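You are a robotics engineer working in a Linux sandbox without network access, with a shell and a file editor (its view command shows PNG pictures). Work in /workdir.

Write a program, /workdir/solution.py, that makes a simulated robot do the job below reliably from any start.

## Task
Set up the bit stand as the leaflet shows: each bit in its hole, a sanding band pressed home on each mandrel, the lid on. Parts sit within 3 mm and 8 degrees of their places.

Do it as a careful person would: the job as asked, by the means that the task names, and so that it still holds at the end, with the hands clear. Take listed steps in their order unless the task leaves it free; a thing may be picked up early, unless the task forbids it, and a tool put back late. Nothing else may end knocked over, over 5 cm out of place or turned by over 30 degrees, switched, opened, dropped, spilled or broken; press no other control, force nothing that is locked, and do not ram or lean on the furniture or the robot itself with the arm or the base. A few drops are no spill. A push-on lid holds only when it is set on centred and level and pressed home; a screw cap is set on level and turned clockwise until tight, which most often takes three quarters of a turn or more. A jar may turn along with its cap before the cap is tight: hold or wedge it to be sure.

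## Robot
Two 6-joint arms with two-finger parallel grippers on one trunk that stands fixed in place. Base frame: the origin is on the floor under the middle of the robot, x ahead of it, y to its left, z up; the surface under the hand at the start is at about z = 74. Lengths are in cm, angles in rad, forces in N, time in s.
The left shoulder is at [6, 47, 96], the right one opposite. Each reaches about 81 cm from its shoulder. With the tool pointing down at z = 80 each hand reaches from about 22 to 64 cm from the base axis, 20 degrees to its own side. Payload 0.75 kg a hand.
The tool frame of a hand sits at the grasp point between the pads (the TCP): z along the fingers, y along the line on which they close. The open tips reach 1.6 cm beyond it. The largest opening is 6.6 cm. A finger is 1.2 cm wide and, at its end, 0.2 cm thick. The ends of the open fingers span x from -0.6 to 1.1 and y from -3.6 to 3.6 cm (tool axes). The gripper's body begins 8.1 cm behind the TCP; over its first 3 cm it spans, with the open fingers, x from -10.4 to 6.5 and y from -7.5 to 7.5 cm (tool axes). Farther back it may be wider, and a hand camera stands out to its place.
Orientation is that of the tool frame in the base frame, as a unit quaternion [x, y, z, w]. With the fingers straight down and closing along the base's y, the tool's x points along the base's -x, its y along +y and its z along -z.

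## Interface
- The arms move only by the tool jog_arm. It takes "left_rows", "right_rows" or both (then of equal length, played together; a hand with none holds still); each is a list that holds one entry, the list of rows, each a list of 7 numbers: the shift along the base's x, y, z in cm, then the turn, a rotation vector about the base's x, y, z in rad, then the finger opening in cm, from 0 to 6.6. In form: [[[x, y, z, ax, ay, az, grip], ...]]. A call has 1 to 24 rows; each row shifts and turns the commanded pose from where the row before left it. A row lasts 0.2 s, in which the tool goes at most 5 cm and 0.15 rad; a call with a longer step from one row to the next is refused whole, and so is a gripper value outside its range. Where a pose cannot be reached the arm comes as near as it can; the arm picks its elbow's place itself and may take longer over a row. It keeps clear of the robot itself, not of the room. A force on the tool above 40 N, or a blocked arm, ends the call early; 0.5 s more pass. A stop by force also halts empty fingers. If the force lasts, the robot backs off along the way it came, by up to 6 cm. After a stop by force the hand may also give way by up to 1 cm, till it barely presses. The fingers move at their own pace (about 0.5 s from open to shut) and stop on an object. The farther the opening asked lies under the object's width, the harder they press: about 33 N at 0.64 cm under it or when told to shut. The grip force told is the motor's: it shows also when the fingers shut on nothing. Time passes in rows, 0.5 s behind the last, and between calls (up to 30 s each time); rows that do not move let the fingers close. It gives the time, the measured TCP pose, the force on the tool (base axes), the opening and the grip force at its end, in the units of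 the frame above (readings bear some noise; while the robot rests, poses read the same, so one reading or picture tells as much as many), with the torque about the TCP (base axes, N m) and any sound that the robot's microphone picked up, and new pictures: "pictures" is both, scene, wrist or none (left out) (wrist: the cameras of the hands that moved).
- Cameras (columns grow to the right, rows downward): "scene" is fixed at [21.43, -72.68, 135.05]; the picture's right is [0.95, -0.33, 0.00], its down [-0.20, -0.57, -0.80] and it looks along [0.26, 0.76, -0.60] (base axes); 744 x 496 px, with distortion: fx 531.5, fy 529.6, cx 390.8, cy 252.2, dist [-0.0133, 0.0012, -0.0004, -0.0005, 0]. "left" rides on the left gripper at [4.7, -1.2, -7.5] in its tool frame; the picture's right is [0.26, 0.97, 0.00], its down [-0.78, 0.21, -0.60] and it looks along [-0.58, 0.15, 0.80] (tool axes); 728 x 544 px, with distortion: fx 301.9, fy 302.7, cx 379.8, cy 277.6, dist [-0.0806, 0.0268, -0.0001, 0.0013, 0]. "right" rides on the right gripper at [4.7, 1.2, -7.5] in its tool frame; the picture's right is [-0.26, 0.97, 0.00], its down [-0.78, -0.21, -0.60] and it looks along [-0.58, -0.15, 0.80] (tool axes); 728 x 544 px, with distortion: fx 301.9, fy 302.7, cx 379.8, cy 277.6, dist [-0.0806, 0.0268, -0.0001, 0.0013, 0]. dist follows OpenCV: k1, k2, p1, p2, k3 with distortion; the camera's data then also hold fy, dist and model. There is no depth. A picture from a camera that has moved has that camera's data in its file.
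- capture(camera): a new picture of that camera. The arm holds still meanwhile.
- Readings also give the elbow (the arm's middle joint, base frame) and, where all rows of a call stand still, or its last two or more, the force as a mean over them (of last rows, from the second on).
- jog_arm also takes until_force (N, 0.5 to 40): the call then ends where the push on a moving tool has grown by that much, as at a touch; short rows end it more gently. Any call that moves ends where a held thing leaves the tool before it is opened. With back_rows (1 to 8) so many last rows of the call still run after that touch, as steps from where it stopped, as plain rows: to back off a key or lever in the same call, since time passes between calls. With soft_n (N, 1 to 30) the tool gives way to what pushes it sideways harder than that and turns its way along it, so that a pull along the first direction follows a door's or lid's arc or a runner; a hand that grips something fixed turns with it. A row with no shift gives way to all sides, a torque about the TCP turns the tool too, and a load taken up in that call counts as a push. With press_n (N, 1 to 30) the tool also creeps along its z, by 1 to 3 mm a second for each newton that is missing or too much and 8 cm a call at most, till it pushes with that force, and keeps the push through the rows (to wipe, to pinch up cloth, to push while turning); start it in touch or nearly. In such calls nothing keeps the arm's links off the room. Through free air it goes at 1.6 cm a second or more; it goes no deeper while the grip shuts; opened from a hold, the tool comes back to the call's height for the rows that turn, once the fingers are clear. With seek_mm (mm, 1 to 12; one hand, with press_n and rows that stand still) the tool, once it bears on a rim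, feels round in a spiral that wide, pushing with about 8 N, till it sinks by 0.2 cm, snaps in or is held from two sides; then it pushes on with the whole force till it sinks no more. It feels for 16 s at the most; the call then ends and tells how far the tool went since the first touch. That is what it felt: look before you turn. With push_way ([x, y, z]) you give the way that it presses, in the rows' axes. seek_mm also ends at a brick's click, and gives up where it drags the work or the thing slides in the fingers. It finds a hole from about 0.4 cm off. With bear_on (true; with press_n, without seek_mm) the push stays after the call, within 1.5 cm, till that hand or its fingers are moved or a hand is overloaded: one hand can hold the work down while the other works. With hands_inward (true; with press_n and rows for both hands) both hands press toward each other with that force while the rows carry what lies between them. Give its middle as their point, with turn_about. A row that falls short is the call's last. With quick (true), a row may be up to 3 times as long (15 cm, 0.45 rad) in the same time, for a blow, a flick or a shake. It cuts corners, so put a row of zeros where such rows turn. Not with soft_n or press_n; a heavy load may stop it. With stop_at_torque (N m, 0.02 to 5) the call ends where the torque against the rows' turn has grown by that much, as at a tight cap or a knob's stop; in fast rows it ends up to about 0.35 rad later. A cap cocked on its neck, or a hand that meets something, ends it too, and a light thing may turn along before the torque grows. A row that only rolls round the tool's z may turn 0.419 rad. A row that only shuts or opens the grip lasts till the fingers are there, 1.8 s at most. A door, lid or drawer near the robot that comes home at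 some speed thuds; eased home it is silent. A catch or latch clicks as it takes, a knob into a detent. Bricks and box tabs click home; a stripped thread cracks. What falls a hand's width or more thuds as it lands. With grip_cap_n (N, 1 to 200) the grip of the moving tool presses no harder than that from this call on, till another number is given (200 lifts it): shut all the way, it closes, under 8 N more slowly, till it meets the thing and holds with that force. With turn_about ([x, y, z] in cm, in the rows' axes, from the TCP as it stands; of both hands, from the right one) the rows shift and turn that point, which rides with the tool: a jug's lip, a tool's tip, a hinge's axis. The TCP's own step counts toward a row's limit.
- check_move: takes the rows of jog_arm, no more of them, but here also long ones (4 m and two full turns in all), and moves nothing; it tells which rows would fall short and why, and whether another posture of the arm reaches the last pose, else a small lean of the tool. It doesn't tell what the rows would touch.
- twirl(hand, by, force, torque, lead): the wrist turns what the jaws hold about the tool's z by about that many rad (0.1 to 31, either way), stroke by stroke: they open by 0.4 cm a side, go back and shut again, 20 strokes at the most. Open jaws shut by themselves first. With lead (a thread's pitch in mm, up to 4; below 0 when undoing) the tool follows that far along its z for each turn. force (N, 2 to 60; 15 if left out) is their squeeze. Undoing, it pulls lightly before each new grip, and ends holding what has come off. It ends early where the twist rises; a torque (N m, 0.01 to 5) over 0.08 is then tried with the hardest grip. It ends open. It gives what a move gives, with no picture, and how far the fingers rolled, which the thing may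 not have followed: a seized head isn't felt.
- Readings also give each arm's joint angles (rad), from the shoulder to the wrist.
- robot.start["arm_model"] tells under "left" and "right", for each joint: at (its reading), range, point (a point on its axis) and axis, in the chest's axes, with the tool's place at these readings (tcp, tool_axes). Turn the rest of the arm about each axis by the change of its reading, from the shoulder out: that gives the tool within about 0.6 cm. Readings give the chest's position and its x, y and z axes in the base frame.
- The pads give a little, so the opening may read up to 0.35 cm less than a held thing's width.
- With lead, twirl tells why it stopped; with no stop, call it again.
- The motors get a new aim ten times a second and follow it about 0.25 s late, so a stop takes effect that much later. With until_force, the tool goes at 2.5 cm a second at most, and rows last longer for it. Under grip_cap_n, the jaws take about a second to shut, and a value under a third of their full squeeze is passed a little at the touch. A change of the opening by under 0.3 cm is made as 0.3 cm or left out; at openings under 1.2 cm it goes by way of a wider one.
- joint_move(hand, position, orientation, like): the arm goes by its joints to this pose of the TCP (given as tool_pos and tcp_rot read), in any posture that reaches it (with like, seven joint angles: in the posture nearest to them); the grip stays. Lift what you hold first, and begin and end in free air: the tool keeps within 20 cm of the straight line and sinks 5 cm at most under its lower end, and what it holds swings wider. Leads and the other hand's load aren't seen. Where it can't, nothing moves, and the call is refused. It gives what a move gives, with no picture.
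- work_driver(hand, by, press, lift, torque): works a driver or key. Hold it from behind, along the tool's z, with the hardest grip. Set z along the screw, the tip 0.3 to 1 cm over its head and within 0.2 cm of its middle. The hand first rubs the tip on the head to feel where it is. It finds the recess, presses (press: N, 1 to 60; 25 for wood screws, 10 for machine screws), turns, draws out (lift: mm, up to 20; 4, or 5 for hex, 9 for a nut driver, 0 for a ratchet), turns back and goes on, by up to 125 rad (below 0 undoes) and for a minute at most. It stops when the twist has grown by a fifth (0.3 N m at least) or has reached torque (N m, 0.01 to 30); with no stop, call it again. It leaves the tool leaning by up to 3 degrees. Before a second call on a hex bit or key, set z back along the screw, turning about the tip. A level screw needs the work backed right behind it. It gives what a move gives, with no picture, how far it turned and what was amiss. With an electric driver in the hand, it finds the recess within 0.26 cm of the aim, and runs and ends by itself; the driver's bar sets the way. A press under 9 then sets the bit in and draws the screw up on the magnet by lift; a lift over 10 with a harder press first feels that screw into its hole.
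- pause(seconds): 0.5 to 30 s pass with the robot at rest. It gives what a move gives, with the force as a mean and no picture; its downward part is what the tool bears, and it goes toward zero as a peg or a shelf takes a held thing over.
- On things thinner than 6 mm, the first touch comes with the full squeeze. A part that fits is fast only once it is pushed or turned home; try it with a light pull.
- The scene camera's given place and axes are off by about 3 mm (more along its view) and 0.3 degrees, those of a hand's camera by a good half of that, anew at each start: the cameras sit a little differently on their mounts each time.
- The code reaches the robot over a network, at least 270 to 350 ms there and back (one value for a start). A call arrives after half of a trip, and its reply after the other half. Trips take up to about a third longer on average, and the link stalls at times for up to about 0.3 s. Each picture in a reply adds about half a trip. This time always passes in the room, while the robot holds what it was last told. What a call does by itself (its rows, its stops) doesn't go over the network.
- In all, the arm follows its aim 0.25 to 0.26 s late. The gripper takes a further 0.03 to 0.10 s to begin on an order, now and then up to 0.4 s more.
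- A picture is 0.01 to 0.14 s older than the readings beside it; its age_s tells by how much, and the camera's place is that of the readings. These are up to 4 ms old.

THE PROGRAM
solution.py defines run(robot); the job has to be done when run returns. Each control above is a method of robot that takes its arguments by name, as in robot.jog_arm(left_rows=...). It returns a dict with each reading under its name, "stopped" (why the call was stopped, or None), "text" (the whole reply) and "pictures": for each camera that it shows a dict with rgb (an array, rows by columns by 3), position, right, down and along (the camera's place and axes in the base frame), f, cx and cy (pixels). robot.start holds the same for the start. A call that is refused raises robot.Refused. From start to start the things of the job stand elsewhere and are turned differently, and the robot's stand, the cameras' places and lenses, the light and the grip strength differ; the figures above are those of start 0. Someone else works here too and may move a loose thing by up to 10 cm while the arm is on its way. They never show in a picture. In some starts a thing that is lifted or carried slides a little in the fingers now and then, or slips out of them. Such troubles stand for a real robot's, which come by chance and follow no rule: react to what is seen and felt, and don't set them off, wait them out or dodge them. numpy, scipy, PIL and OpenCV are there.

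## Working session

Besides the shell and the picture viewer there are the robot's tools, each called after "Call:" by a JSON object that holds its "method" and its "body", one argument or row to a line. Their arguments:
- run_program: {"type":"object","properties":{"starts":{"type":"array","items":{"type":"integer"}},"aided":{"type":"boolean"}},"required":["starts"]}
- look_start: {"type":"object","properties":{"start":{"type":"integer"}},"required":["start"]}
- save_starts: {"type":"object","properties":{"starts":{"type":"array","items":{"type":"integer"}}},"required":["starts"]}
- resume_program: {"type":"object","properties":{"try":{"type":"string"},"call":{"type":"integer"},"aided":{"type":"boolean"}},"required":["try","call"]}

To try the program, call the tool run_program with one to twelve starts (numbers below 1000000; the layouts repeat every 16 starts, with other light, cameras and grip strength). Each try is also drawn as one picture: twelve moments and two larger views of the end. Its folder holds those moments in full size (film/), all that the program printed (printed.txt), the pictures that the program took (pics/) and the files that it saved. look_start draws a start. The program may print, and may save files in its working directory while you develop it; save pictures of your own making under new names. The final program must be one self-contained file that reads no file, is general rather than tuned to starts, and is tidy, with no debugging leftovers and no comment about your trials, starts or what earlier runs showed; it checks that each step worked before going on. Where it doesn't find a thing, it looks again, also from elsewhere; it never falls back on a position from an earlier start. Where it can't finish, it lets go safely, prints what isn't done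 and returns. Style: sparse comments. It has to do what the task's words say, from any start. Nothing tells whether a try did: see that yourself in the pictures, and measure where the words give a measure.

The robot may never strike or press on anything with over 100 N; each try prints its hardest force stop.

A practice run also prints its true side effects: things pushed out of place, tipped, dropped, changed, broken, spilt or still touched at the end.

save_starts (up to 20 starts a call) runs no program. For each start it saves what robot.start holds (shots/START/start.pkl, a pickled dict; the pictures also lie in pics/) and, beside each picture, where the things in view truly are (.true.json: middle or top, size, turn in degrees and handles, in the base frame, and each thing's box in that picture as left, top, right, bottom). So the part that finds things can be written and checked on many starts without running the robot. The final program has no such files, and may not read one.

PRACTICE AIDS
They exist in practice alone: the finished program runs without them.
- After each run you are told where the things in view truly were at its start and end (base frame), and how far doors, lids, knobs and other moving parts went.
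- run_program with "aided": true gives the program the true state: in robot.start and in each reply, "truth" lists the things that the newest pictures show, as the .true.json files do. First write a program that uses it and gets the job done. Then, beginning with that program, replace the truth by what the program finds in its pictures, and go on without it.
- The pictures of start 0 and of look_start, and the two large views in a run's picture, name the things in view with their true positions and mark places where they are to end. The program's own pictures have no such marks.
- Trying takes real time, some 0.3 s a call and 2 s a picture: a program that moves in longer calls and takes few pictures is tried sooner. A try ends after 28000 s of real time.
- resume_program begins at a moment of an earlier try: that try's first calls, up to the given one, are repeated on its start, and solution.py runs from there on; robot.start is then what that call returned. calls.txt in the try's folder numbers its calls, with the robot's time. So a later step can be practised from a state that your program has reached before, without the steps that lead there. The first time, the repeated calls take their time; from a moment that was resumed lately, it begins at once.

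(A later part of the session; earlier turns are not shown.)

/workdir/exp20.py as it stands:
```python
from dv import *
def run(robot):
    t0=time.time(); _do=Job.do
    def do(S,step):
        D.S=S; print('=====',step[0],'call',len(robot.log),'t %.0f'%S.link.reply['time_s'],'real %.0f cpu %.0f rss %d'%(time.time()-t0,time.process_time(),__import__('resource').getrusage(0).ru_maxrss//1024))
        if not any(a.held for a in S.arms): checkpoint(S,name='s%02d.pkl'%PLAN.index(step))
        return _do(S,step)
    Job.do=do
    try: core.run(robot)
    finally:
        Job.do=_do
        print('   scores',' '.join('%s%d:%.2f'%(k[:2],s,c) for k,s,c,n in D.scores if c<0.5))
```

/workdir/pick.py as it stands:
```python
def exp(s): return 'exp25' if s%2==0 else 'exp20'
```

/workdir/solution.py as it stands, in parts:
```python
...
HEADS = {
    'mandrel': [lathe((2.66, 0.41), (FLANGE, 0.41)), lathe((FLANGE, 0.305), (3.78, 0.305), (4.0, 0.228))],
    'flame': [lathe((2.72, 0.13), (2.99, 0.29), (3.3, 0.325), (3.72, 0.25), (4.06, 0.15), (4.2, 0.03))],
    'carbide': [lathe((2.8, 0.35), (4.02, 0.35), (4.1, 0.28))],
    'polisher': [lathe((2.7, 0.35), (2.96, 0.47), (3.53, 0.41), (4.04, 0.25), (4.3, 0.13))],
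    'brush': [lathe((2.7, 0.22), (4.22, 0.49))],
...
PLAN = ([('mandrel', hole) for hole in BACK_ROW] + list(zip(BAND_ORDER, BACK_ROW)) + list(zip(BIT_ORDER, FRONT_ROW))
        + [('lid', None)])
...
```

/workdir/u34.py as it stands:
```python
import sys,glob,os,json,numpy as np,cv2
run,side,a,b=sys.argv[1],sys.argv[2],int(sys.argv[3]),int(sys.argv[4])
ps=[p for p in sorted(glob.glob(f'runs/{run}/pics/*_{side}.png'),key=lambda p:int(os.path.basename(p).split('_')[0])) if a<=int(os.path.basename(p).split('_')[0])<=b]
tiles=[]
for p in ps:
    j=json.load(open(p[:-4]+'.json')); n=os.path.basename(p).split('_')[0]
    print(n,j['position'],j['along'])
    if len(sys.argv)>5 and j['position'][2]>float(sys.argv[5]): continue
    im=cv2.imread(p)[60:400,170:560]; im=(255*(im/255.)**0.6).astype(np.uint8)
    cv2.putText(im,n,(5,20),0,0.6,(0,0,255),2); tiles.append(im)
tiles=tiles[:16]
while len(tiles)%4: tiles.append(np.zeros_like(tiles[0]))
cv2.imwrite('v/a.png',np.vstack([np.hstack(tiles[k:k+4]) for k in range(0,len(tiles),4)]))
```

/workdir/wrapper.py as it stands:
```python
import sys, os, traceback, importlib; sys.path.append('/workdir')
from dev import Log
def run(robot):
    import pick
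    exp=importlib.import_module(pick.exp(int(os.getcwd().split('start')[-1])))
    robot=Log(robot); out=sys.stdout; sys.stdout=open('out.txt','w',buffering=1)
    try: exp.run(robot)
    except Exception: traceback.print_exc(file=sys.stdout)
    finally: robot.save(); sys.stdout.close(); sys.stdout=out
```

View /workdir/v/a.png

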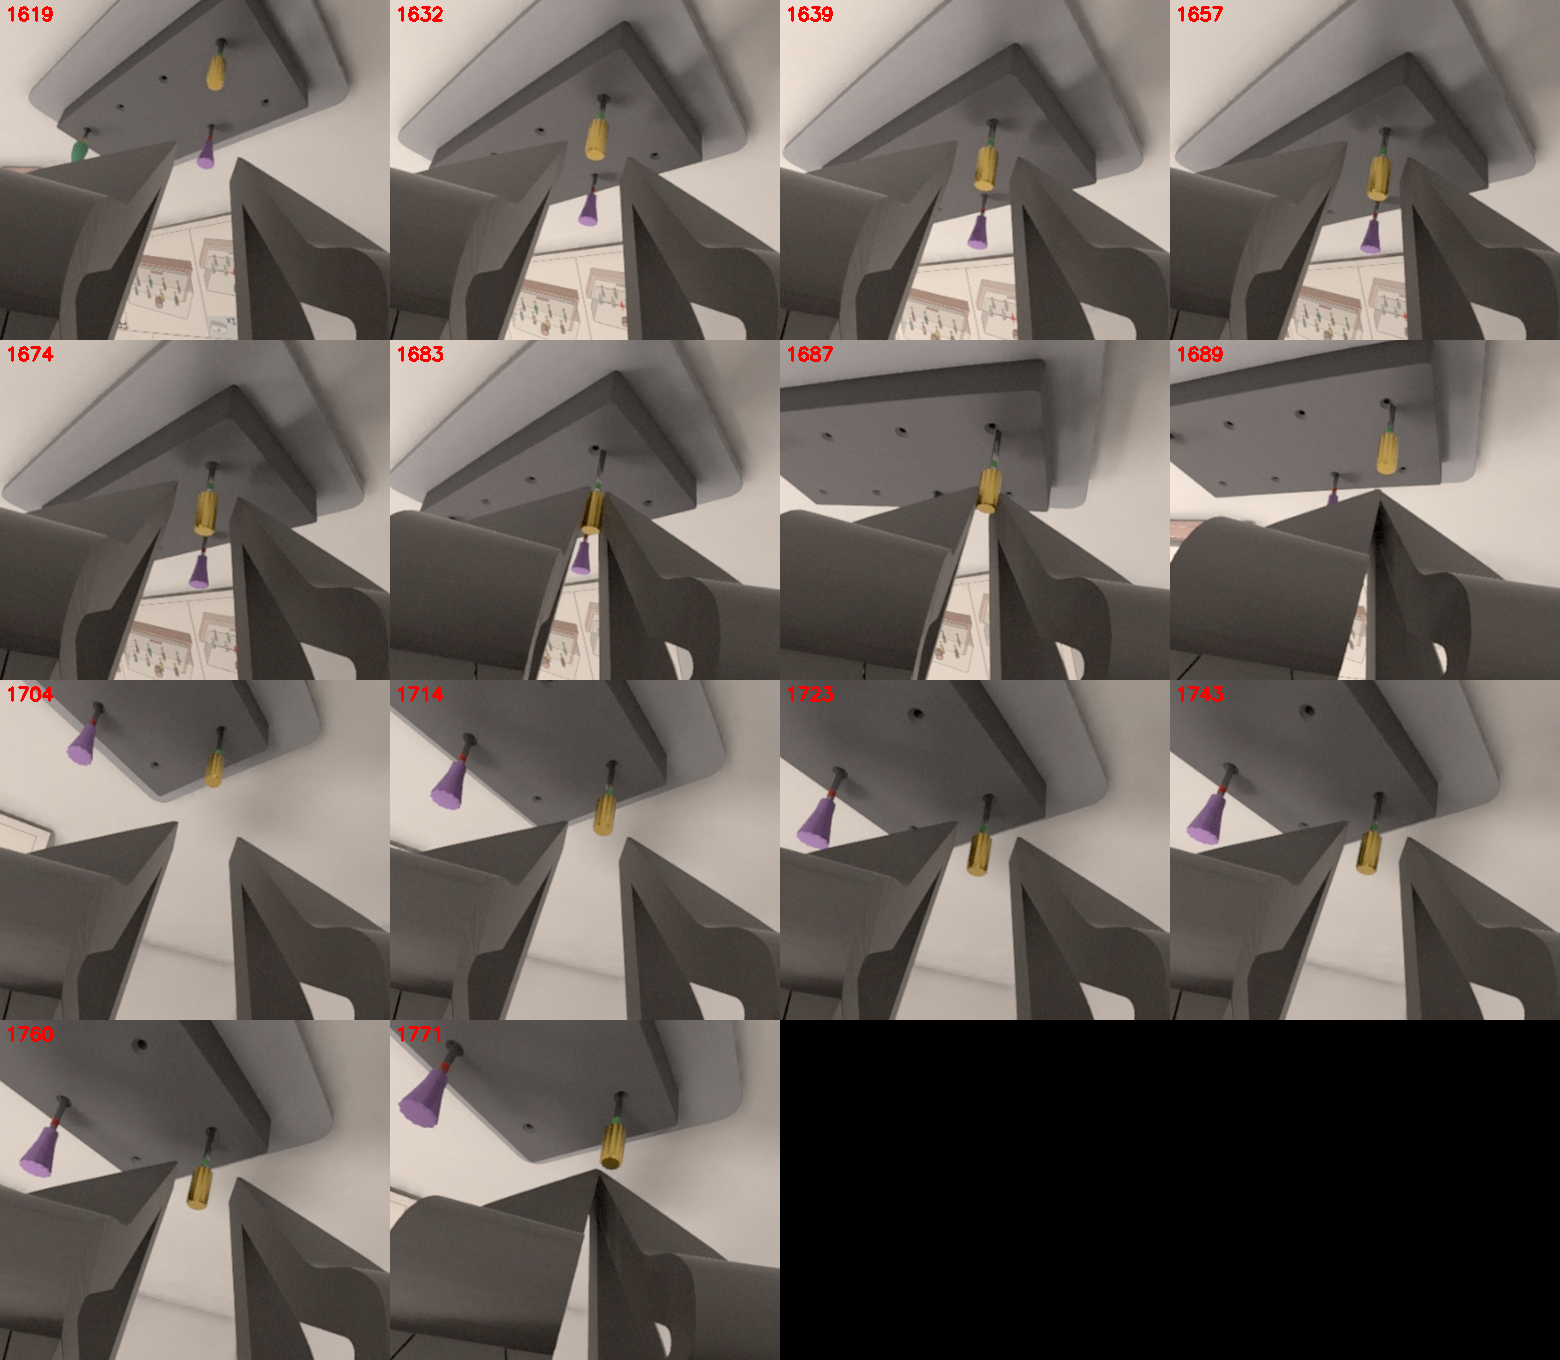

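```bash
cd /workdir && cat > exp26.py <<'E'
from dv import *
import exp20
def run(robot):
    core.PLAN[:]=[s for s in core.PLAN if s[0] in HEADS]
    exp20.run(robot)
E
echo "def exp(s): return 'exp26'" > pick.py; cp wrapper.py solution.py; sed -n 120,200p dv.py
```

```text
def spotted(b,S,view,kind):
    print('   spot',kind,b and ('%.2f'%b.score,b.middle(),'%.0f'%np.degrees(b.yaw()),near(b.middle(),1.5)[:1]),'#%d'%(D.n+1))
    if b: D.n+=1; cv2.imwrite(f'd{D.n:03d}_spot.jpg',dbg.draw(shade(view),[b.model(view.o)],80,2.5,rot=True))
wrapm(Scene,'spot_bit',spotted)
def traced(r,th,view,*a):
    if th.kind in HEADS and len(a)>1: return
    print('   trace',th,'%.2f %.2f'%r,'axis',th.axis(),'mid',th.middle(),th.carrier,[x[1:] for x in near(th.middle(),1.5)][:1],'#%d'%(D.n+1))
    box=int(np.clip(LENGTH.get(th.kind,4)*20,40,80)); save(dbg.draw(shade(view),[th.model(view.o)],box,200/box,rot=True),'trace')
wrapm(Thing,'trace',traced)
def risen(r,S,m,w,h,band):
    T=[x for x in D.truth if 'mandrel' in x['name'] and 'sanding band for' not in x['name'] and x['size'][2]>3 and norm(np.array(x['centre'][:2])-m.at(2)[:2])<1.3]
    print('  RISEN',r,'h %.2f'%h,'true',[round(x['centre'][2]-77,2) for x in T],'w',S.other(w).width())
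wrapm(Handler,'has_risen',risen)
class Cap(BaseException): pass
def cap(r,link,**k):
    if len(link.robot.log)>D.cap: raise SystemError('call cap')
D.cap=4000
wrapm(Link,'jog',cap)
```

Call:
{"method": "run_program", "body": {
  "starts": [89,90,91,75],
  "aided": true
}}

```text
start 89: the program ran to its end; ended at 1489 s after 1020 calls; force stops 0; side effects: none; picture: runs/060_start89/film.png
truly, at the start (base frame, cm): bit stand base middle [51.7, 1.0, 75.3], turned -164.0 degrees; ceramic flame bit middle [52.8, 24.9, 77.1], turned -92.0 degrees; carbide barrel bit middle [49.0, 32.2, 77.0], turned -92.0 degrees; silicone polisher bit middle [48.6, 21.4, 77.2], turned -92.0 degrees; nylon brush bit middle [52.9, 28.5, 77.1], turned -92.0 degrees; band mandrel middle [48.9, 28.6, 77.0], turned -92.0 degrees; band mandrel middle [48.8, 25.0, 77.0], turned -92.0 degrees; band mandrel middle [53.0, 32.1, 77.0], turned -92.0 degrees; band mandrel middle [52.7, 21.3, 77.0], turned -92.0 degrees; bit stand lid middle [53.6, -27.5, 77.7], turned -89.0 degrees; brown sanding band middle [60.0, -14.3, 74.4], turned 28.0 degrees; yellow sanding band middle [40.6, 16.8, 74.4], turned 99.0 degrees; pink sanding band middle [63.3, -33.2, 74.4], turned 139.0 degrees; blue sanding band middle [55.2, -8.6, 74.4], turned 145.0 degrees; bit board middle [50.8, 26.7, 75.2], turned -92.0 degrees; band board middle [50.6, -27.5, 74.6], turned -89.0 degrees
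truly, at the end (base frame, cm): bit stand base middle [51.7, 1.0, 75.3], turned -164.0 degrees; ceramic flame bit middle [56.1, 4.0, 77.1], turned -86.0 degrees; carbide barrel bit middle [52.8, 3.1, 77.0], turned -86.0 degrees; silicone polisher bit middle [49.6, 2.2, 77.1], turned -113.0 degrees; nylon brush bit middle [46.3, 1.3, 77.1], turned -120.0 degrees; band mandrel middle [53.7, -0.1, 77.0], turned -84.0 degrees; band mandrel middle [57.1, 0.7, 77.0], turned -75.0 degrees; band mandrel middle [47.2, -2.0, 77.0], turned -97.0 degrees; band mandrel middle [50.5, -1.1, 77.0], turned -157.0 degrees; bit stand lid middle [53.6, -27.5, 77.7], turned -89.0 degrees; brown sanding band middle [60.0, -14.3, 74.4], turned 28.0 degrees; yellow sanding band middle [40.6, 16.8, 74.4], turned 99.0 degrees; pink sanding band middle [63.3, -33.2, 74.4], turned 139.0 degrees; blue sanding band middle [55.2, -8.6, 74.4], turned 145.0 degrees; band board middle [50.6, -27.5, 74.6], turned -89.0 degrees; bit board middle [51.1, 26.6, 75.2], turned -91.0 degrees

start 90: the program ran to its end; ended at 1389 s after 970 calls; force stops 0; side effects: none; picture: runs/060_start90/film.png
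truly, at the start (base frame, cm): bit stand base middle [51.6, 4.3, 75.3], turned 58.0 degrees; ceramic flame bit middle [52.3, 25.6, 77.1], turned -89.0 degrees; silicone polisher bit middle [48.3, 22.0, 77.2], turned -89.0 degrees; nylon brush bit middle [52.2, 29.3, 77.1], turned -89.0 degrees; band mandrel middle [48.2, 29.1, 77.0], turned -89.0 degrees; band mandrel middle [48.3, 25.5, 77.0], turned -89.0 degrees; band mandrel middle [52.1, 32.8, 77.0], turned -89.0 degrees; band mandrel middle [52.4, 22.0, 77.0], turned -89.0 degrees; bit stand lid middle [47.1, -33.0, 77.6], turned 179.0 degrees; brown sanding band middle [42.1, -11.3, 74.4], turned 123.0 degrees; yellow sanding band middle [37.8, -18.7, 74.4], turned -124.0 degrees; pink sanding band middle [57.2, -7.3, 74.4], turned -80.0 degrees; blue sanding band middle [41.0, -2.6, 74.4], turned -77.0 degrees; bit board middle [50.3, 27.4, 75.2], turned -89.0 degrees; band board middle [52.2, -26.8, 74.6], turned -94.0 degrees; bit stand leaflet middle [74.2, 4.6, 87.3], turned -93.0 degrees
truly, at the end (base frame, cm): bit stand base middle [51.6, 4.3, 75.3], turned 58.0 degrees; ceramic flame bit middle [50.3, -0.9, 77.1], turned -98.0 degrees; carbide barrel bit middle [52.1, 2.0, 77.0], turned -146.0 degrees; silicone polisher bit middle [53.9, 4.8, 77.2], turned -75.0 degrees; nylon brush bit middle [55.8, 7.6, 77.1], turned -81.0 degrees; band mandrel middle [49.2, 3.8, 77.0], turned -77.0 degrees; band mandrel middle [47.5, 0.9, 77.0], turned -52.0 degrees; band mandrel middle [52.9, 9.5, 77.0], turned -104.0 degrees; band mandrel middle [51.1, 6.7, 77.0], turned -102.0 degrees; bit stand lid middle [47.1, -33.0, 77.6], turned 179.0 degrees; brown sanding band middle [42.1, -11.3, 74.4], turned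 123.0 degrees; yellow sanding band middle [37.8, -18.7, 74.4], turned -124.0 degrees; pink sanding band middle [57.2, -7.3, 74.4], turned -80.0 degrees; bit board middle [50.5, 27.3, 75.2], turned -89.0 degrees; band board middle [52.2, -26.8, 74.6], turned -94.0 degrees

start 91: the program ran to its end; ended at 1407 s after 924 calls; force stops 0; side effects: none; picture: runs/060_start91/film.png
truly, at the start (base frame, cm): bit stand base middle [46.8, 11.3, 75.3], turned -92.0 degrees; ceramic flame bit middle [53.0, 29.8, 77.1], turned -81.0 degrees; carbide barrel bit middle [47.9, 36.3, 77.0], turned -81.0 degrees; silicone polisher bit middle [49.6, 25.6, 77.2], turned -81.0 degrees; nylon brush bit middle [52.4, 33.4, 77.1], turned -81.0 degrees; band mandrel middle [48.5, 32.7, 77.0], turned -81.0 degrees; band mandrel middle [49.1, 29.2, 77.0], turned -81.0 degrees; band mandrel middle [51.9, 36.9, 77.0], turned -81.0 degrees; band mandrel middle [53.6, 26.2, 77.0], turned -81.0 degrees; bit stand lid middle [53.2, -27.9, 77.7], turned 77.0 degrees; brown sanding band middle [50.3, -6.4, 74.4], turned -155.0 degrees; yellow sanding band middle [55.5, 13.3, 74.4], turned 96.0 degrees; pink sanding band middle [46.9, -6.3, 74.4], turned -55.0 degrees; blue sanding band middle [45.5, -12.9, 74.4], turned -23.0 degrees; bit board middle [50.8, 31.2, 75.2], turned -81.0 degrees; bit stand leaflet middle [74.1, 9.7, 87.3], turned -97.0 degrees
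truly, at the end (base frame, cm): bit stand base middle [46.8, 11.3, 75.3], turned -92.0 degrees; ceramic flame bit middle [45.3, 16.5, 77.1], turned -128.0 degrees; carbide barrel bit middle [45.1, 13.1, 77.0], turned -109.0 degrees; silicone polisher bit middle [45.0, 9.6, 77.2], turned -95.0 degrees; nylon brush bit middle [44.9, 6.3, 77.1], turned -116.0 degrees; band mandrel middle [48.5, 13.0, 77.0], turned -101.0 degrees; band mandrel middle [48.7, 16.3, 77.0], turned -92.0 degrees; band mandrel middle [48.3, 6.2, 77.0], turned -117.0 degrees; band mandrel middle [48.4, 9.5, 77.0], turned -97.0 degrees; bit stand lid middle [53.2, -27.9, 77.7], turned 77.0 degrees; brown sanding band middle [50.3, -6.4, 74.4], turned -155.0 degrees; yellow sanding band middle [55.5, 13.3, 74.4], turned 96.0 degrees; pink sanding band middle [46.9, -6.3, 74.4], turned -55.0 degrees; blue sanding band middle [45.5, -12.9, 74.4], turned -23.0 degrees; band board middle [48.7, -26.3, 74.6], turned -89.0 degrees; bit board middle [51.2, 31.2, 75.2], turned -82.0 degrees

start 75: the program ran to its end; ended at 1448 s after 941 calls; force stops 0; side effects: none; picture: runs/060_start75/film.png
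truly, at the start (base frame, cm): bit stand base middle [46.8, 11.3, 75.3], turned -92.0 degrees; ceramic flame bit middle [53.0, 29.8, 77.1], turned -81.0 degrees; carbide barrel bit middle [47.9, 36.3, 77.0], turned -81.0 degrees; silicone polisher bit middle [49.6, 25.6, 77.2], turned -81.0 degrees; nylon brush bit middle [52.4, 33.4, 77.1], turned -81.0 degrees; band mandrel middle [48.5, 32.7, 77.0], turned -81.0 degrees; band mandrel middle [49.1, 29.2, 77.0], turned -81.0 degrees; band mandrel middle [51.9, 36.9, 77.0], turned -81.0 degrees; band mandrel middle [53.6, 26.2, 77.0], turned -81.0 degrees; bit stand lid middle [53.2, -27.9, 77.7], turned 77.0 degrees; brown sanding band middle [50.3, -6.4, 74.4], turned -155.0 degrees; yellow sanding band middle [55.5, 13.3, 74.4], turned 96.0 degrees; pink sanding band middle [46.9, -6.3, 74.4], turned -55.0 degrees; blue sanding band middle [45.5, -12.9, 74.4], turned -23.0 degrees; bit board middle [50.8, 31.2, 75.2], turned -81.0 degrees; band board middle [48.7, -26.3, 74.6], turned -89.0 degrees
truly, at the end (base frame, cm): bit stand base middle [39.4, 9.1, 75.3], turned -94.0 degrees; carbide barrel bit middle [37.8, 10.9, 77.0], turned -124.0 degrees; silicone polisher bit middle [37.6, 7.6, 77.2], turned -108.0 degrees; nylon brush bit middle [37.4, 4.2, 77.1], turned -124.0 degrees; band mandrel middle [41.2, 10.7, 77.0], turned -110.0 degrees; band mandrel middle [41.5, 14.1, 77.0], turned -98.0 degrees; band mandrel middle [40.8, 3.9, 77.0], turned -122.0 degrees; band mandrel middle [41.0, 7.3, 77.0], turned -105.0 degrees; bit stand lid middle [53.2, -27.9, 77.7], turned 77.0 degrees; brown sanding band middle [50.3, -6.4, 74.4], turned -155.0 degrees; yellow sanding band middle [55.5, 13.3, 74.4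], turned 96.0 degrees; pink sanding band middle [46.9, -6.3, 74.4], turned -55.0 degrees; blue sanding band middle [45.5, -12.9, 74.4], turned -23.0 degrees; band board middle [48.7, -26.3, 74.6], turned -89.0 degrees; bit board middle [51.3, 31.2, 75.2], turned -83.0 degrees
```

```bash
cd /workdir && python u34.py 059_start90 left 1772 1977 86 | awk '{ if ($4+0<86) print }' | tr '\n' ';'; sed -n '1672,1692p;1758,1775p' runs/059_start90/calls.txt | tr '\n' ';'
```

```text
1795 [39.56, 30.46, 85.72] [0.7807, 0.3804, -0.4958];1801 [39.57, 30.31, 84.43] [0.7767, 0.3801, -0.5022];1809 [39.85, 30.44, 84.88] [0.7734, 0.3836, -0.5048];1839 [38.5, 29.13, 84.97] [0.7512, 0.503, -0.4275];1846 [38.61, 29.18, 83.71] [0.7486, 0.5052, -0.4294];1883 [39.35, 39.67, 85.0] [0.5416, -0.7381, -0.4023];1889 [39.55, 39.68, 83.96] [0.54, -0.7374, -0.4057];1896 [40.03, 39.79, 84.73] [0.5424, -0.7378, -0.4017];1925 [37.19, 30.0, 85.75] [0.7047, 0.5058, -0.4975];1933 [37.14, 30.16, 84.41] [0.7063, 0.5048, -0.4962];1970 [38.18, 40.42, 85.69] [0.422, -0.7808, -0.4608];1977 [38.16, 40.49, 84.44] [0.4231, -0.7794, -0.4621];1672 2439.5 s jog_arm;1673 2440.5 s jog_arm;1674 2441.8 s jog_arm;1675 2442.8 s jog_arm;1676 2443.9 s jog_arm;1677 2444.9 s jog_arm;1678 2445.9 s jog_arm;1679 2447.2 s jog_arm;1680 2448.4 s jog_arm;1681 2449.6 s jog_arm;1682 2451.3 s jog_arm;1683 2452.3 s jog_arm;1684 2453.3 s jog_arm;1685 2454.4 s jog_arm;1686 2455.4 s jog_arm;1687 2456.4 s jog_arm;1688 2457.5 s jog_arm;1689 2458.5 s jog_arm;1690 2459.8 s jog_arm;1691 2460.9 s jog_arm;1692 2463.1 s jog_arm;1758 2574.1 s jog_arm;1759 2575.1 s jog_arm;1760 2576.1 s jog_arm;1761 2577.2 s jog_arm;1762 2578.2 s jog_arm;1763 2579.3 s jog_arm;1764 2580.3 s jog_arm;1765 2581.3 s jog_arm;1766 2582.4 s jog_arm;1767 2583.4 s jog_arm;1768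 2584.7 s jog_arm;1769 2585.8 s jog_arm;1770 2586.8 s jog_arm;1771 2587.8 s jog_arm;1772 2588.9 s jog_arm;1773 2589.9 s jog_arm;1774 2590.9 s jog_arm;1775 2593.4 s jog_arm;
```

View /workdir/v/a.png

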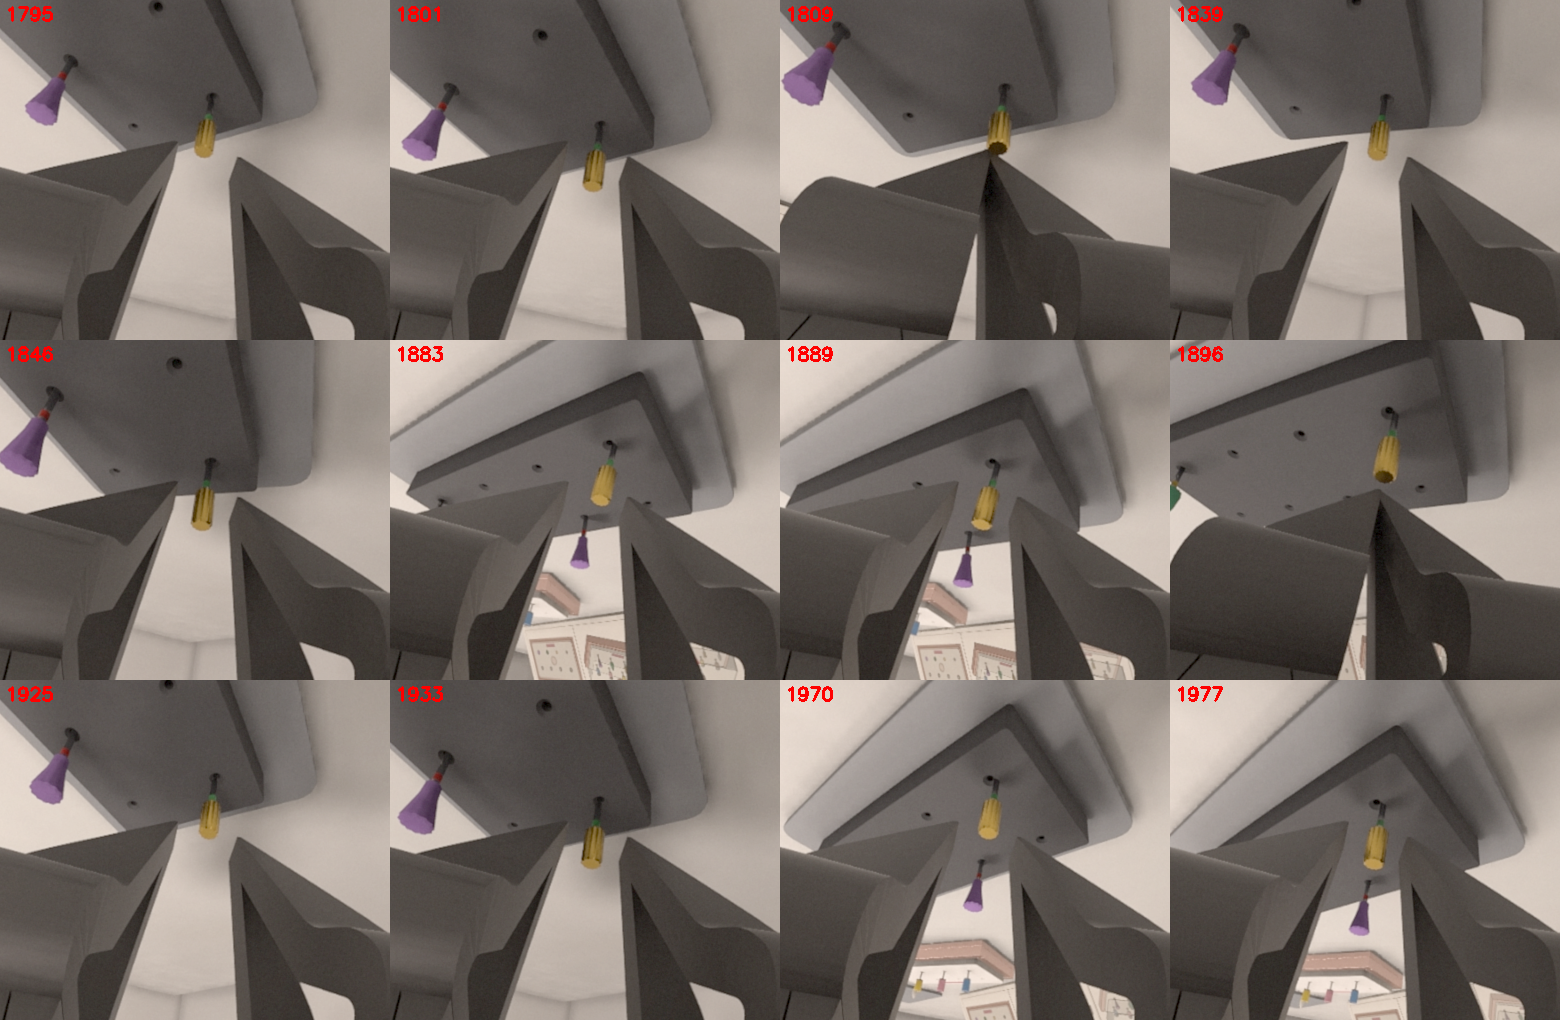

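```bash
cd /workdir && head -30 exp21.py exp22.py exp23.py exp24.py | cut -c1-220; grep -ln "grip_cap" exp*.py; cat > u35.py <<'E'
import sys,glob,os,json,numpy as np,cv2
tiles=[]
for a in sys.argv[1:]:
    run,n=a.split(':'); im=cv2.imread(f'runs/{run}/pics/{n}_left.png')[130:310,300:450]
    im=cv2.resize((255*(im/255.)**0.6).astype(np.uint8),None,fx=2.6,fy=2.6,interpolation=cv2.INTER_CUBIC)[::-1,::-1].copy()
    cv2.putText(im,a[-7:],(5,20),0,0.6,(0,0,255),2); tiles.append(im)
while len(tiles)%4: tiles.append(np.zeros_like(tiles[0]))
cv2.imwrite('v/a.png',np.vstack([np.hstack(tiles[k:k+4]) for k in range(0,len(tiles),4)]))
E
for s in 89 91; do echo $s; python u34.py 059_start$s left 0 9999 | awk '{ if ($4+0<87 && $3+0>19) print $1,$2,$3,$4 }' | tr '\n' ';'; done
```

```text
==> exp21.py <==
from dv import *
def run(robot):
    S=Job(robot); D.S=S; S.calibrate(); S.survey(); rng=np.random.default_rng(int(S.base.at(0)[0]*100))
    free=[s for s in itertools.product((36,42,48),range(-4,30,6)) if S.gaps(np.array([[*s,75.]]),S.blocks())[0].min()>3.5]
    rng.shuffle(free); spots=[np.r_[s,TABLE+4] for s in free]
    over=[S.base.at((0,0),5),S.board.at((0,-4.5),6),S.base.at((0,-6),5)]
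    for k,name in enumerate(['mandrel','flame','carbide','polisher','brush','mandrel','mandrel','mandrel']):
        try:
            th=S.source(name); arm=S.fetch(th,S.base.at(DECK)); goal=spots[k%len(spots)] if k<6 else over[(k+int(S.base.at(0)[0]))%3]
            b=S.best_placing(arm,th,th.t,th.R,goal,S.blocks()); S.travel(arm,*b[1:]); S.release(arm); S.things.remove(th); print('dropped',name,goal,S.link.reply.get('heard'))
            arm.lift(3)
        except Exception as e: print('fail',name,repr(e)); S.recover()
    checkpoint(S,name='dropped.pkl'); out=[]
    for k,place in enumerate([(42,8),(54,10),(42,-6),(40,24),(52,22),(38,12),(46,14),(44,2),(50,6),(36,20)]):
        for dist in ((26,30,35),(18,21,24)):
            t=np.r_[place,75.]; v=S.view_from_above(S.nearest(t) if k%3 else S.left,t,dist,(k%3-1)*.5); v.side=v.arm.side; v.arm=None; v.rgb=v.rgb.astype(np.float16); out.append((v,D.truth))
    pickle.dump(out,open('views.pkl','wb'))

==> exp22.py <==
from dv import *
def run(robot):
    D.cap=1700
    S=Job(robot); D.S=S; S.attempt(S.calibrate); S.attempt(S.survey); n=0
    for colour,hole in list(zip(BAND_ORDER,BACK_ROW))[int(S.base.at(0)[0]*10)%3:]:
        S.link.snapped=False
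        S.attempt(lambda:S.do(('mandrel',hole))); m=S.done['mandrel',hole]; goal=m.at(FLANGE-.15)
        def on():
            b=S.source(colour)
            if b.carrier is not m:
                arm=S.fetch(b,goal,[m]); b=arm.held; S.sleeve(arm,m)
            return b
        b=S.attempt(on)
        while not S.link.snapped:
            n+=1; core.PULL[0]=(24,5)[n%2]; S.unrest=.15
            b.keyed=True
            if b.axis()[2]>0: b.flip()
            try:
                g=next(S.feasible(b,S.arms))[1]; print('  grasp',g.arm.side,'tilt %.2f'%np.arccos(-g.R()[2,2])); S.pick(g)
            except Trouble as e: print('trouble',e); S.recover(); continue
            b.flip(); g.arm.taken=b.t,b.R
            if not S.confirm(m): print('MANDREL GONE'); S.set_aside(g.arm,goal,[]); break
            b=S.attempt(on)
            if n>=12: return

==> exp23.py <==
from dv import *
import os
B={1:[('flame',[34.3,-3.3,74.2],48,(36,-4)),('polisher',[37.5,7.7,74.5],-170,(36,14)),('brush',[36.1,19.4,74.3],-8,(36,20)),('mandrel',[39.1,-1.3,74.4],12,(36,2)),('mandrel',[42.8,8.9,77],-179,(45.2,3.2)),('mandrel',[57.
3:[('flame',[36.5,26.2,74.2],-94,(36,26)),('polisher',[32.1,3.5,74.5],-157,(36,-4)),('brush',[33.8,5.4,74.3],-155,(36,2)),('carbide',[36.8,11.9,74.3],71,(42,8)),('mandrel',[34.6,12.3,74.4],12,(36,14)),('mandrel',[33,8.8,
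def att(S,f):
    for k in range(3):
        try:
            S.unrest=.08*k
            if k: S.recover()
            return f()
        except Trouble as e: print('Trying again:',e); last=e
    raise last
def run(robot):
    n=int(os.getcwd().split('start')[-1]); D.cap=1300; D.pics=False
    S,_=resume(robot,f'048_start{n}','dropped'); L=[]
    for k,c,yaw,drop in B[n]:
        t=lying_bit(k,np.r_[c[:2],c[2]-.4],0); t.name='x'; t.kind='band'; t.colour='brown'; t.put(np.r_[c[:2],c[2]-.9],np.eye(3),None); S.things.append(t); L.append(t)
    holes=iter(BACK_ROW)
    for t,(k,c,yaw,drop) in zip(L,B[n]):
        S.things.remove(t); b=Thing(k,np.r_[drop,74.]); S.things.append(b); S.mislay(b)
        step=(k,next(holes)) if k=='mandrel' else (k,FRONT_ROW[BIT_ORDER.index(k)])
        print('=====',k,c,'call',len(robot.log))
        try: att(S,lambda:S.do(step)); S.expect(S.done[step]); print('RESULT ok')
        except Trouble as e:
            print('RESULT failed',e); S.leave()
            if k in S.loose: S.things.remove(S.loose.pop(k))

==> exp24.py <==
from dv import *
def board(): return [(t['centre'],t['yaw'],t['tilt']) for t in D.truth if 'board' in t['name'] and t['centre'][1]>0]
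def run(robot):
    S=D.S=Job(robot); S.attempt(S.calibrate); S.attempt(S.survey); arm=S.left
    _reg=Scene.register
    def reg(S,view,thing,*a,**k):
        b=view.arm.bias; r=_reg(S,view,thing,*a,**k)
        if arm.held and thing.kind=='board': print('  HELDREG',r,(view.arm.bias-b)*10,board(),arm.read('contact_force'))
        return r
    Scene.register=reg
    rng=np.random.default_rng(1)
    for n,bit in enumerate([t for t in S.things if t.on('board')]):
        print('=====',bit,len(robot.log)); state={'sab':n%4!=3}
        goal=S.base.at(BACK_ROW[n%4],DECK-1.2)
        def act():
            if bit.carrier is arm: return
            if not bit.sunk: print('  LOST'); return
            S.wanted=bit
            g=S.choose(bit,goal,())
            if state['sab']:
                state['sab']=False
                S.approach(g); d=rng.choice([-1,1])*0.42
                arm.centre(g.on_tool,g.point()+d*arm.pose()[1][:,1])
                for f in (12,12,200): arm.set_grip(0,grip_cap_n=f)
                arm.set_grip(2.0); arm.lift(4); S.look(arm); print('  SABOTAGED',d,board())
            S.pick(g); print('  PICKED',board())
        try: S.attempt(act)
        except Trouble as t: print('  GAVE UP',t)
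        if arm.held:
            S.travel(arm,np.array([30,40+n,80.]),stance(0,0.2)); S.release(arm); S.things.remove(bit)
exp1.py
exp12.py
exp13.py
exp14.py
exp24.py
89
109 [43.12, 31.89, 86.84];122 [43.61, 31.53, 83.67];129 [43.22, 31.54, 82.54];142 [43.49, 31.68, 83.29];145 [43.51, 31.68, 84.44];207 [43.47, 34.31, 84.29];213 [43.24, 34.35, 83.15];234 [43.15, 34.43, 82.93];252 [43.11, 34.58, 82.85];261 [43.01, 34.57, 83.49];265 [43.22, 34.52, 84.9];383 [46.99, 26.57, 84.98];390 [46.93, 26.75, 83.57];410 [46.77, 26.59, 83.31];421 [46.88, 26.71, 84.12];425 [46.94, 26.7, 85.6];625 [46.63, 35.93, 85.61];632 [46.58, 35.93, 84.2];654 [46.42, 35.86, 84.05];675 [46.28, 35.81, 83.74];712 [46.41, 27.31, 85.15];719 [46.42, 27.33, 83.79];729 [46.64, 27.26, 84.62];733 [46.74, 27.21, 86.12];2410 [46.8, 29.88, 85.2];2417 [46.6, 29.93, 83.72];2436 [46.55, 29.86, 83.34];2456 [46.39, 29.91, 83.3];2472 [46.56, 30.05, 84.15];2476 [46.65, 30.15, 85.43];2605 [43.51, 37.46, 85.08];2612 [43.17, 37.31, 83.78];2630 [43.19, 37.21, 83.59];2639 [43.11, 37.25, 84.35];2644 [43.22, 37.38, 85.93];2684 [38.26, 24.81, 81.02];2697 [37.7, 24.74, 77.54];2702 [37.94, 24.93, 76.79];2717 [37.67, 24.36, 76.8];2732 [37.48, 23.94, 76.9];2911 [42.16, 22.83, 86.4];2920 [41.99, 22.94, 84.79];2938 [41.95, 23.07, 84.29];2945 [42.11, 23.0, 85.05];2948 [42.11, 22.98, 86.28];3056 [46.36, 28.64, 86.42];3062 [46.46, 28.59, 85.17];3079 [46.34, 28.72, 84.71];3087 [46.44, 28.64, 85.62];3091 [46.42, 28.71, 86.99];91
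137 [42.63, 31.26, 85.84];145 [43.15, 31.02, 86.34];177 [42.69, 19.83, 86.96];213 [42.52, 34.09, 85.76];221 [42.59, 33.99, 86.27];287 [47.4, 28.77, 86.45];294 [47.56, 28.81, 85.38];304 [47.81, 28.69, 86.21];375 [45.67, 37.63, 85.76];385 [46.2, 37.6, 86.63];800 [44.06, 26.0, 81.98];806 [44.72, 25.21, 80.87];831 [44.72, 25.01, 82.72];1523 [47.05, 31.64, 86.75];1531 [47.01, 31.72, 85.27];1539 [47.44, 31.72, 86.47];1568 [47.73, 31.69, 86.69];1578 [47.68, 31.69, 85.21];1613 [48.44, 31.72, 86.65];1620 [48.42, 31.55, 85.17];1631 [48.91, 31.81, 86.11];1662 [39.56, 21.71, 86.2];1691 [42.27, 35.7, 86.98];1698 [42.25, 35.66, 85.7];1707 [42.37, 35.48, 86.43];1988 [47.32, 27.44, 86.72];1996 [47.06, 27.51, 85.11];2004 [47.4, 27.49, 86.0];2200 [46.85, 34.71, 86.71];2206 [46.95, 34.53, 85.57];2211 [47.31, 34.42, 86.19];
```

```bash
cd /workdir && ls runs/057_start75/pics | grep -E "^14(09|19)_"; python u35.py 059_start90:1674 059_start90:1683 057_start75:1409 057_start75:1419 059_start91:1531 059_start91:1539 059_start91:1578 059_start91:1620 059_start89:675 059_start89:712 059_start89:2630 059_start89:2644
```

```text
[ WARN:0@0.046] global loadsave.cpp:275 findDecoder imread_('runs/057_start75/pics/1409_left.png'): can't open/read file: check file path/integrity
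Traceback (most recent call last):
  File "/workdir/u35.py", line 4, in <module>
    run,n=a.split(':'); im=cv2.imread(f'runs/{run}/pics/{n}_left.png')[130:310,300:450]
                           ~~~~~~~~~~~~~~~~~~~~~~~~~~~~~~~~~~~~~~~~~~~^^^^^^^^^^^^^^^^^
TypeError: 'NoneType' object is not subscriptable
```

View /workdir/v/a.png

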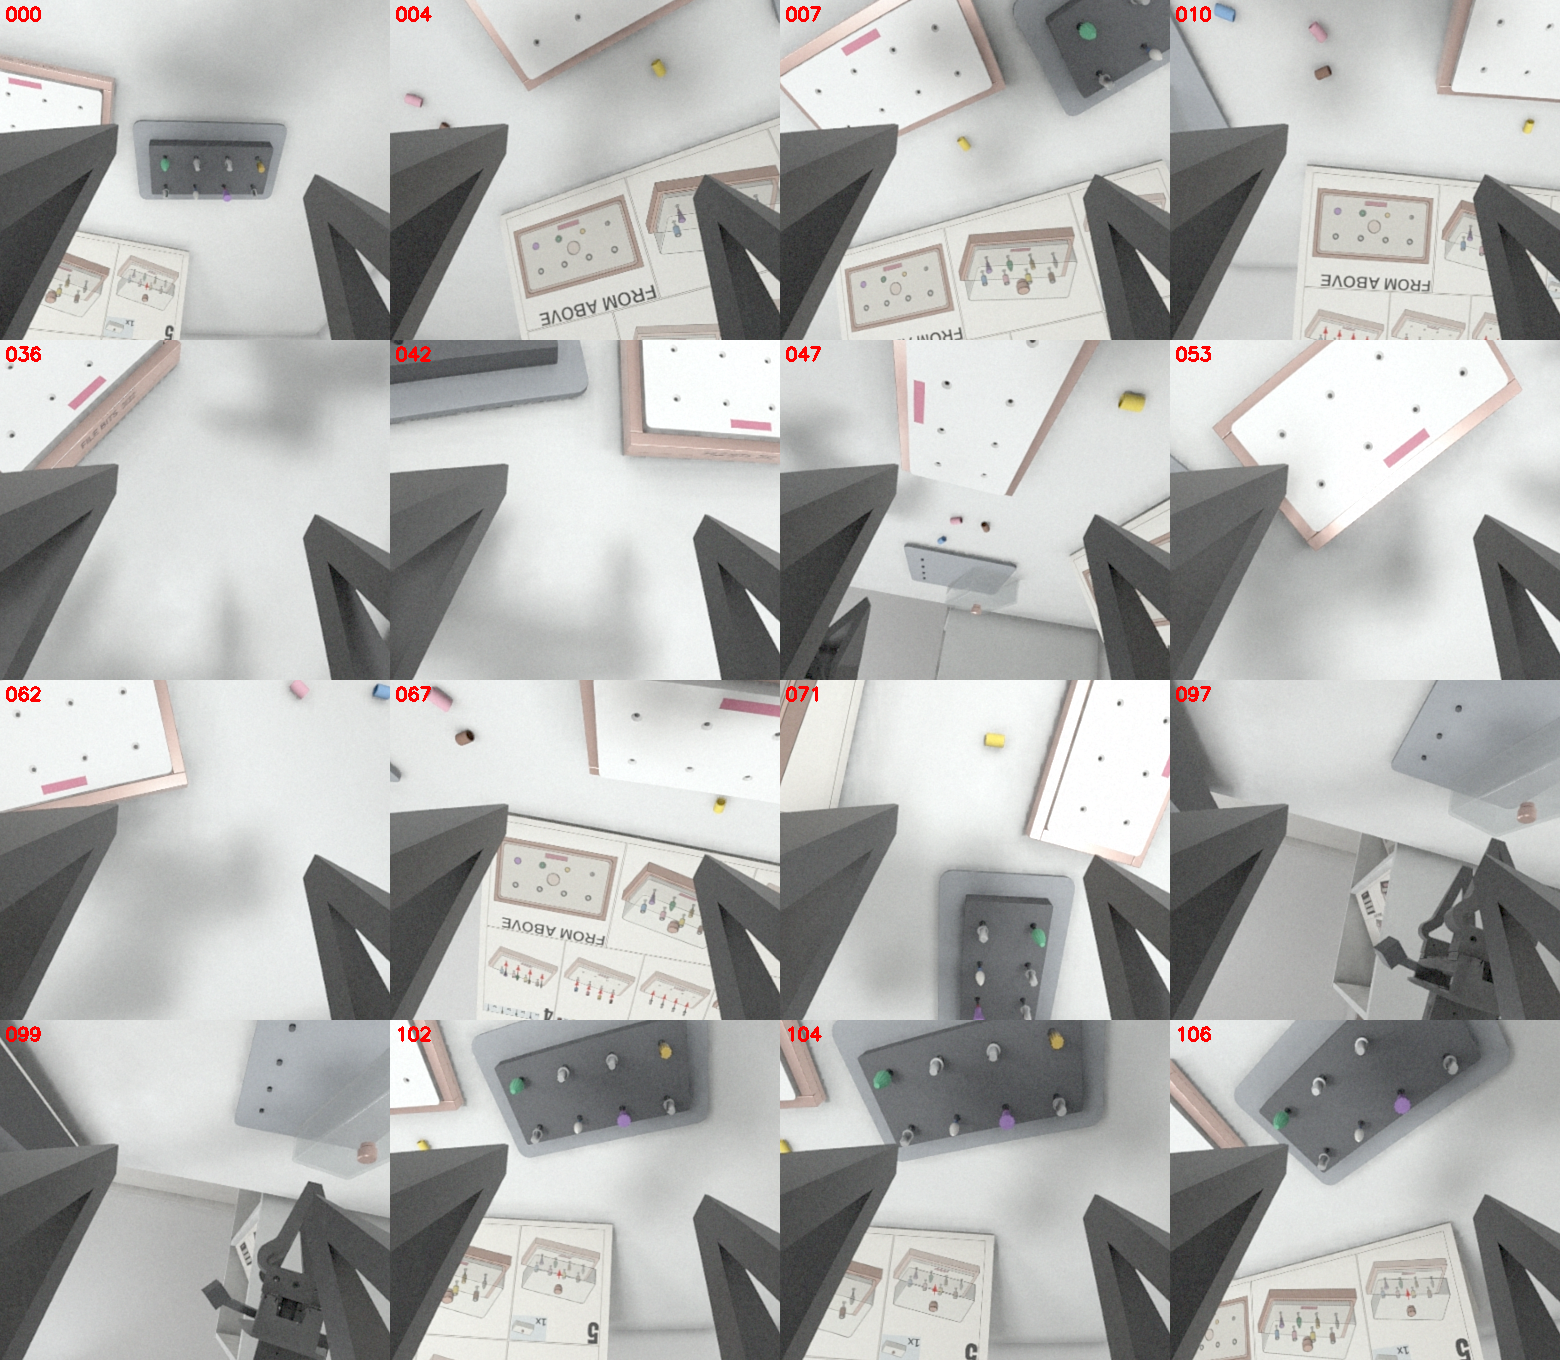

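```bash
cd /workdir && python u35.py 059_start90:1639 059_start90:1657 059_start90:1674 059_start90:1683 059_start91:1531 059_start91:1539 059_start91:1578 059_start91:1620 059_start89:675 059_start89:712 059_start89:2630 059_start89:2644
```

```text
(no output)
```

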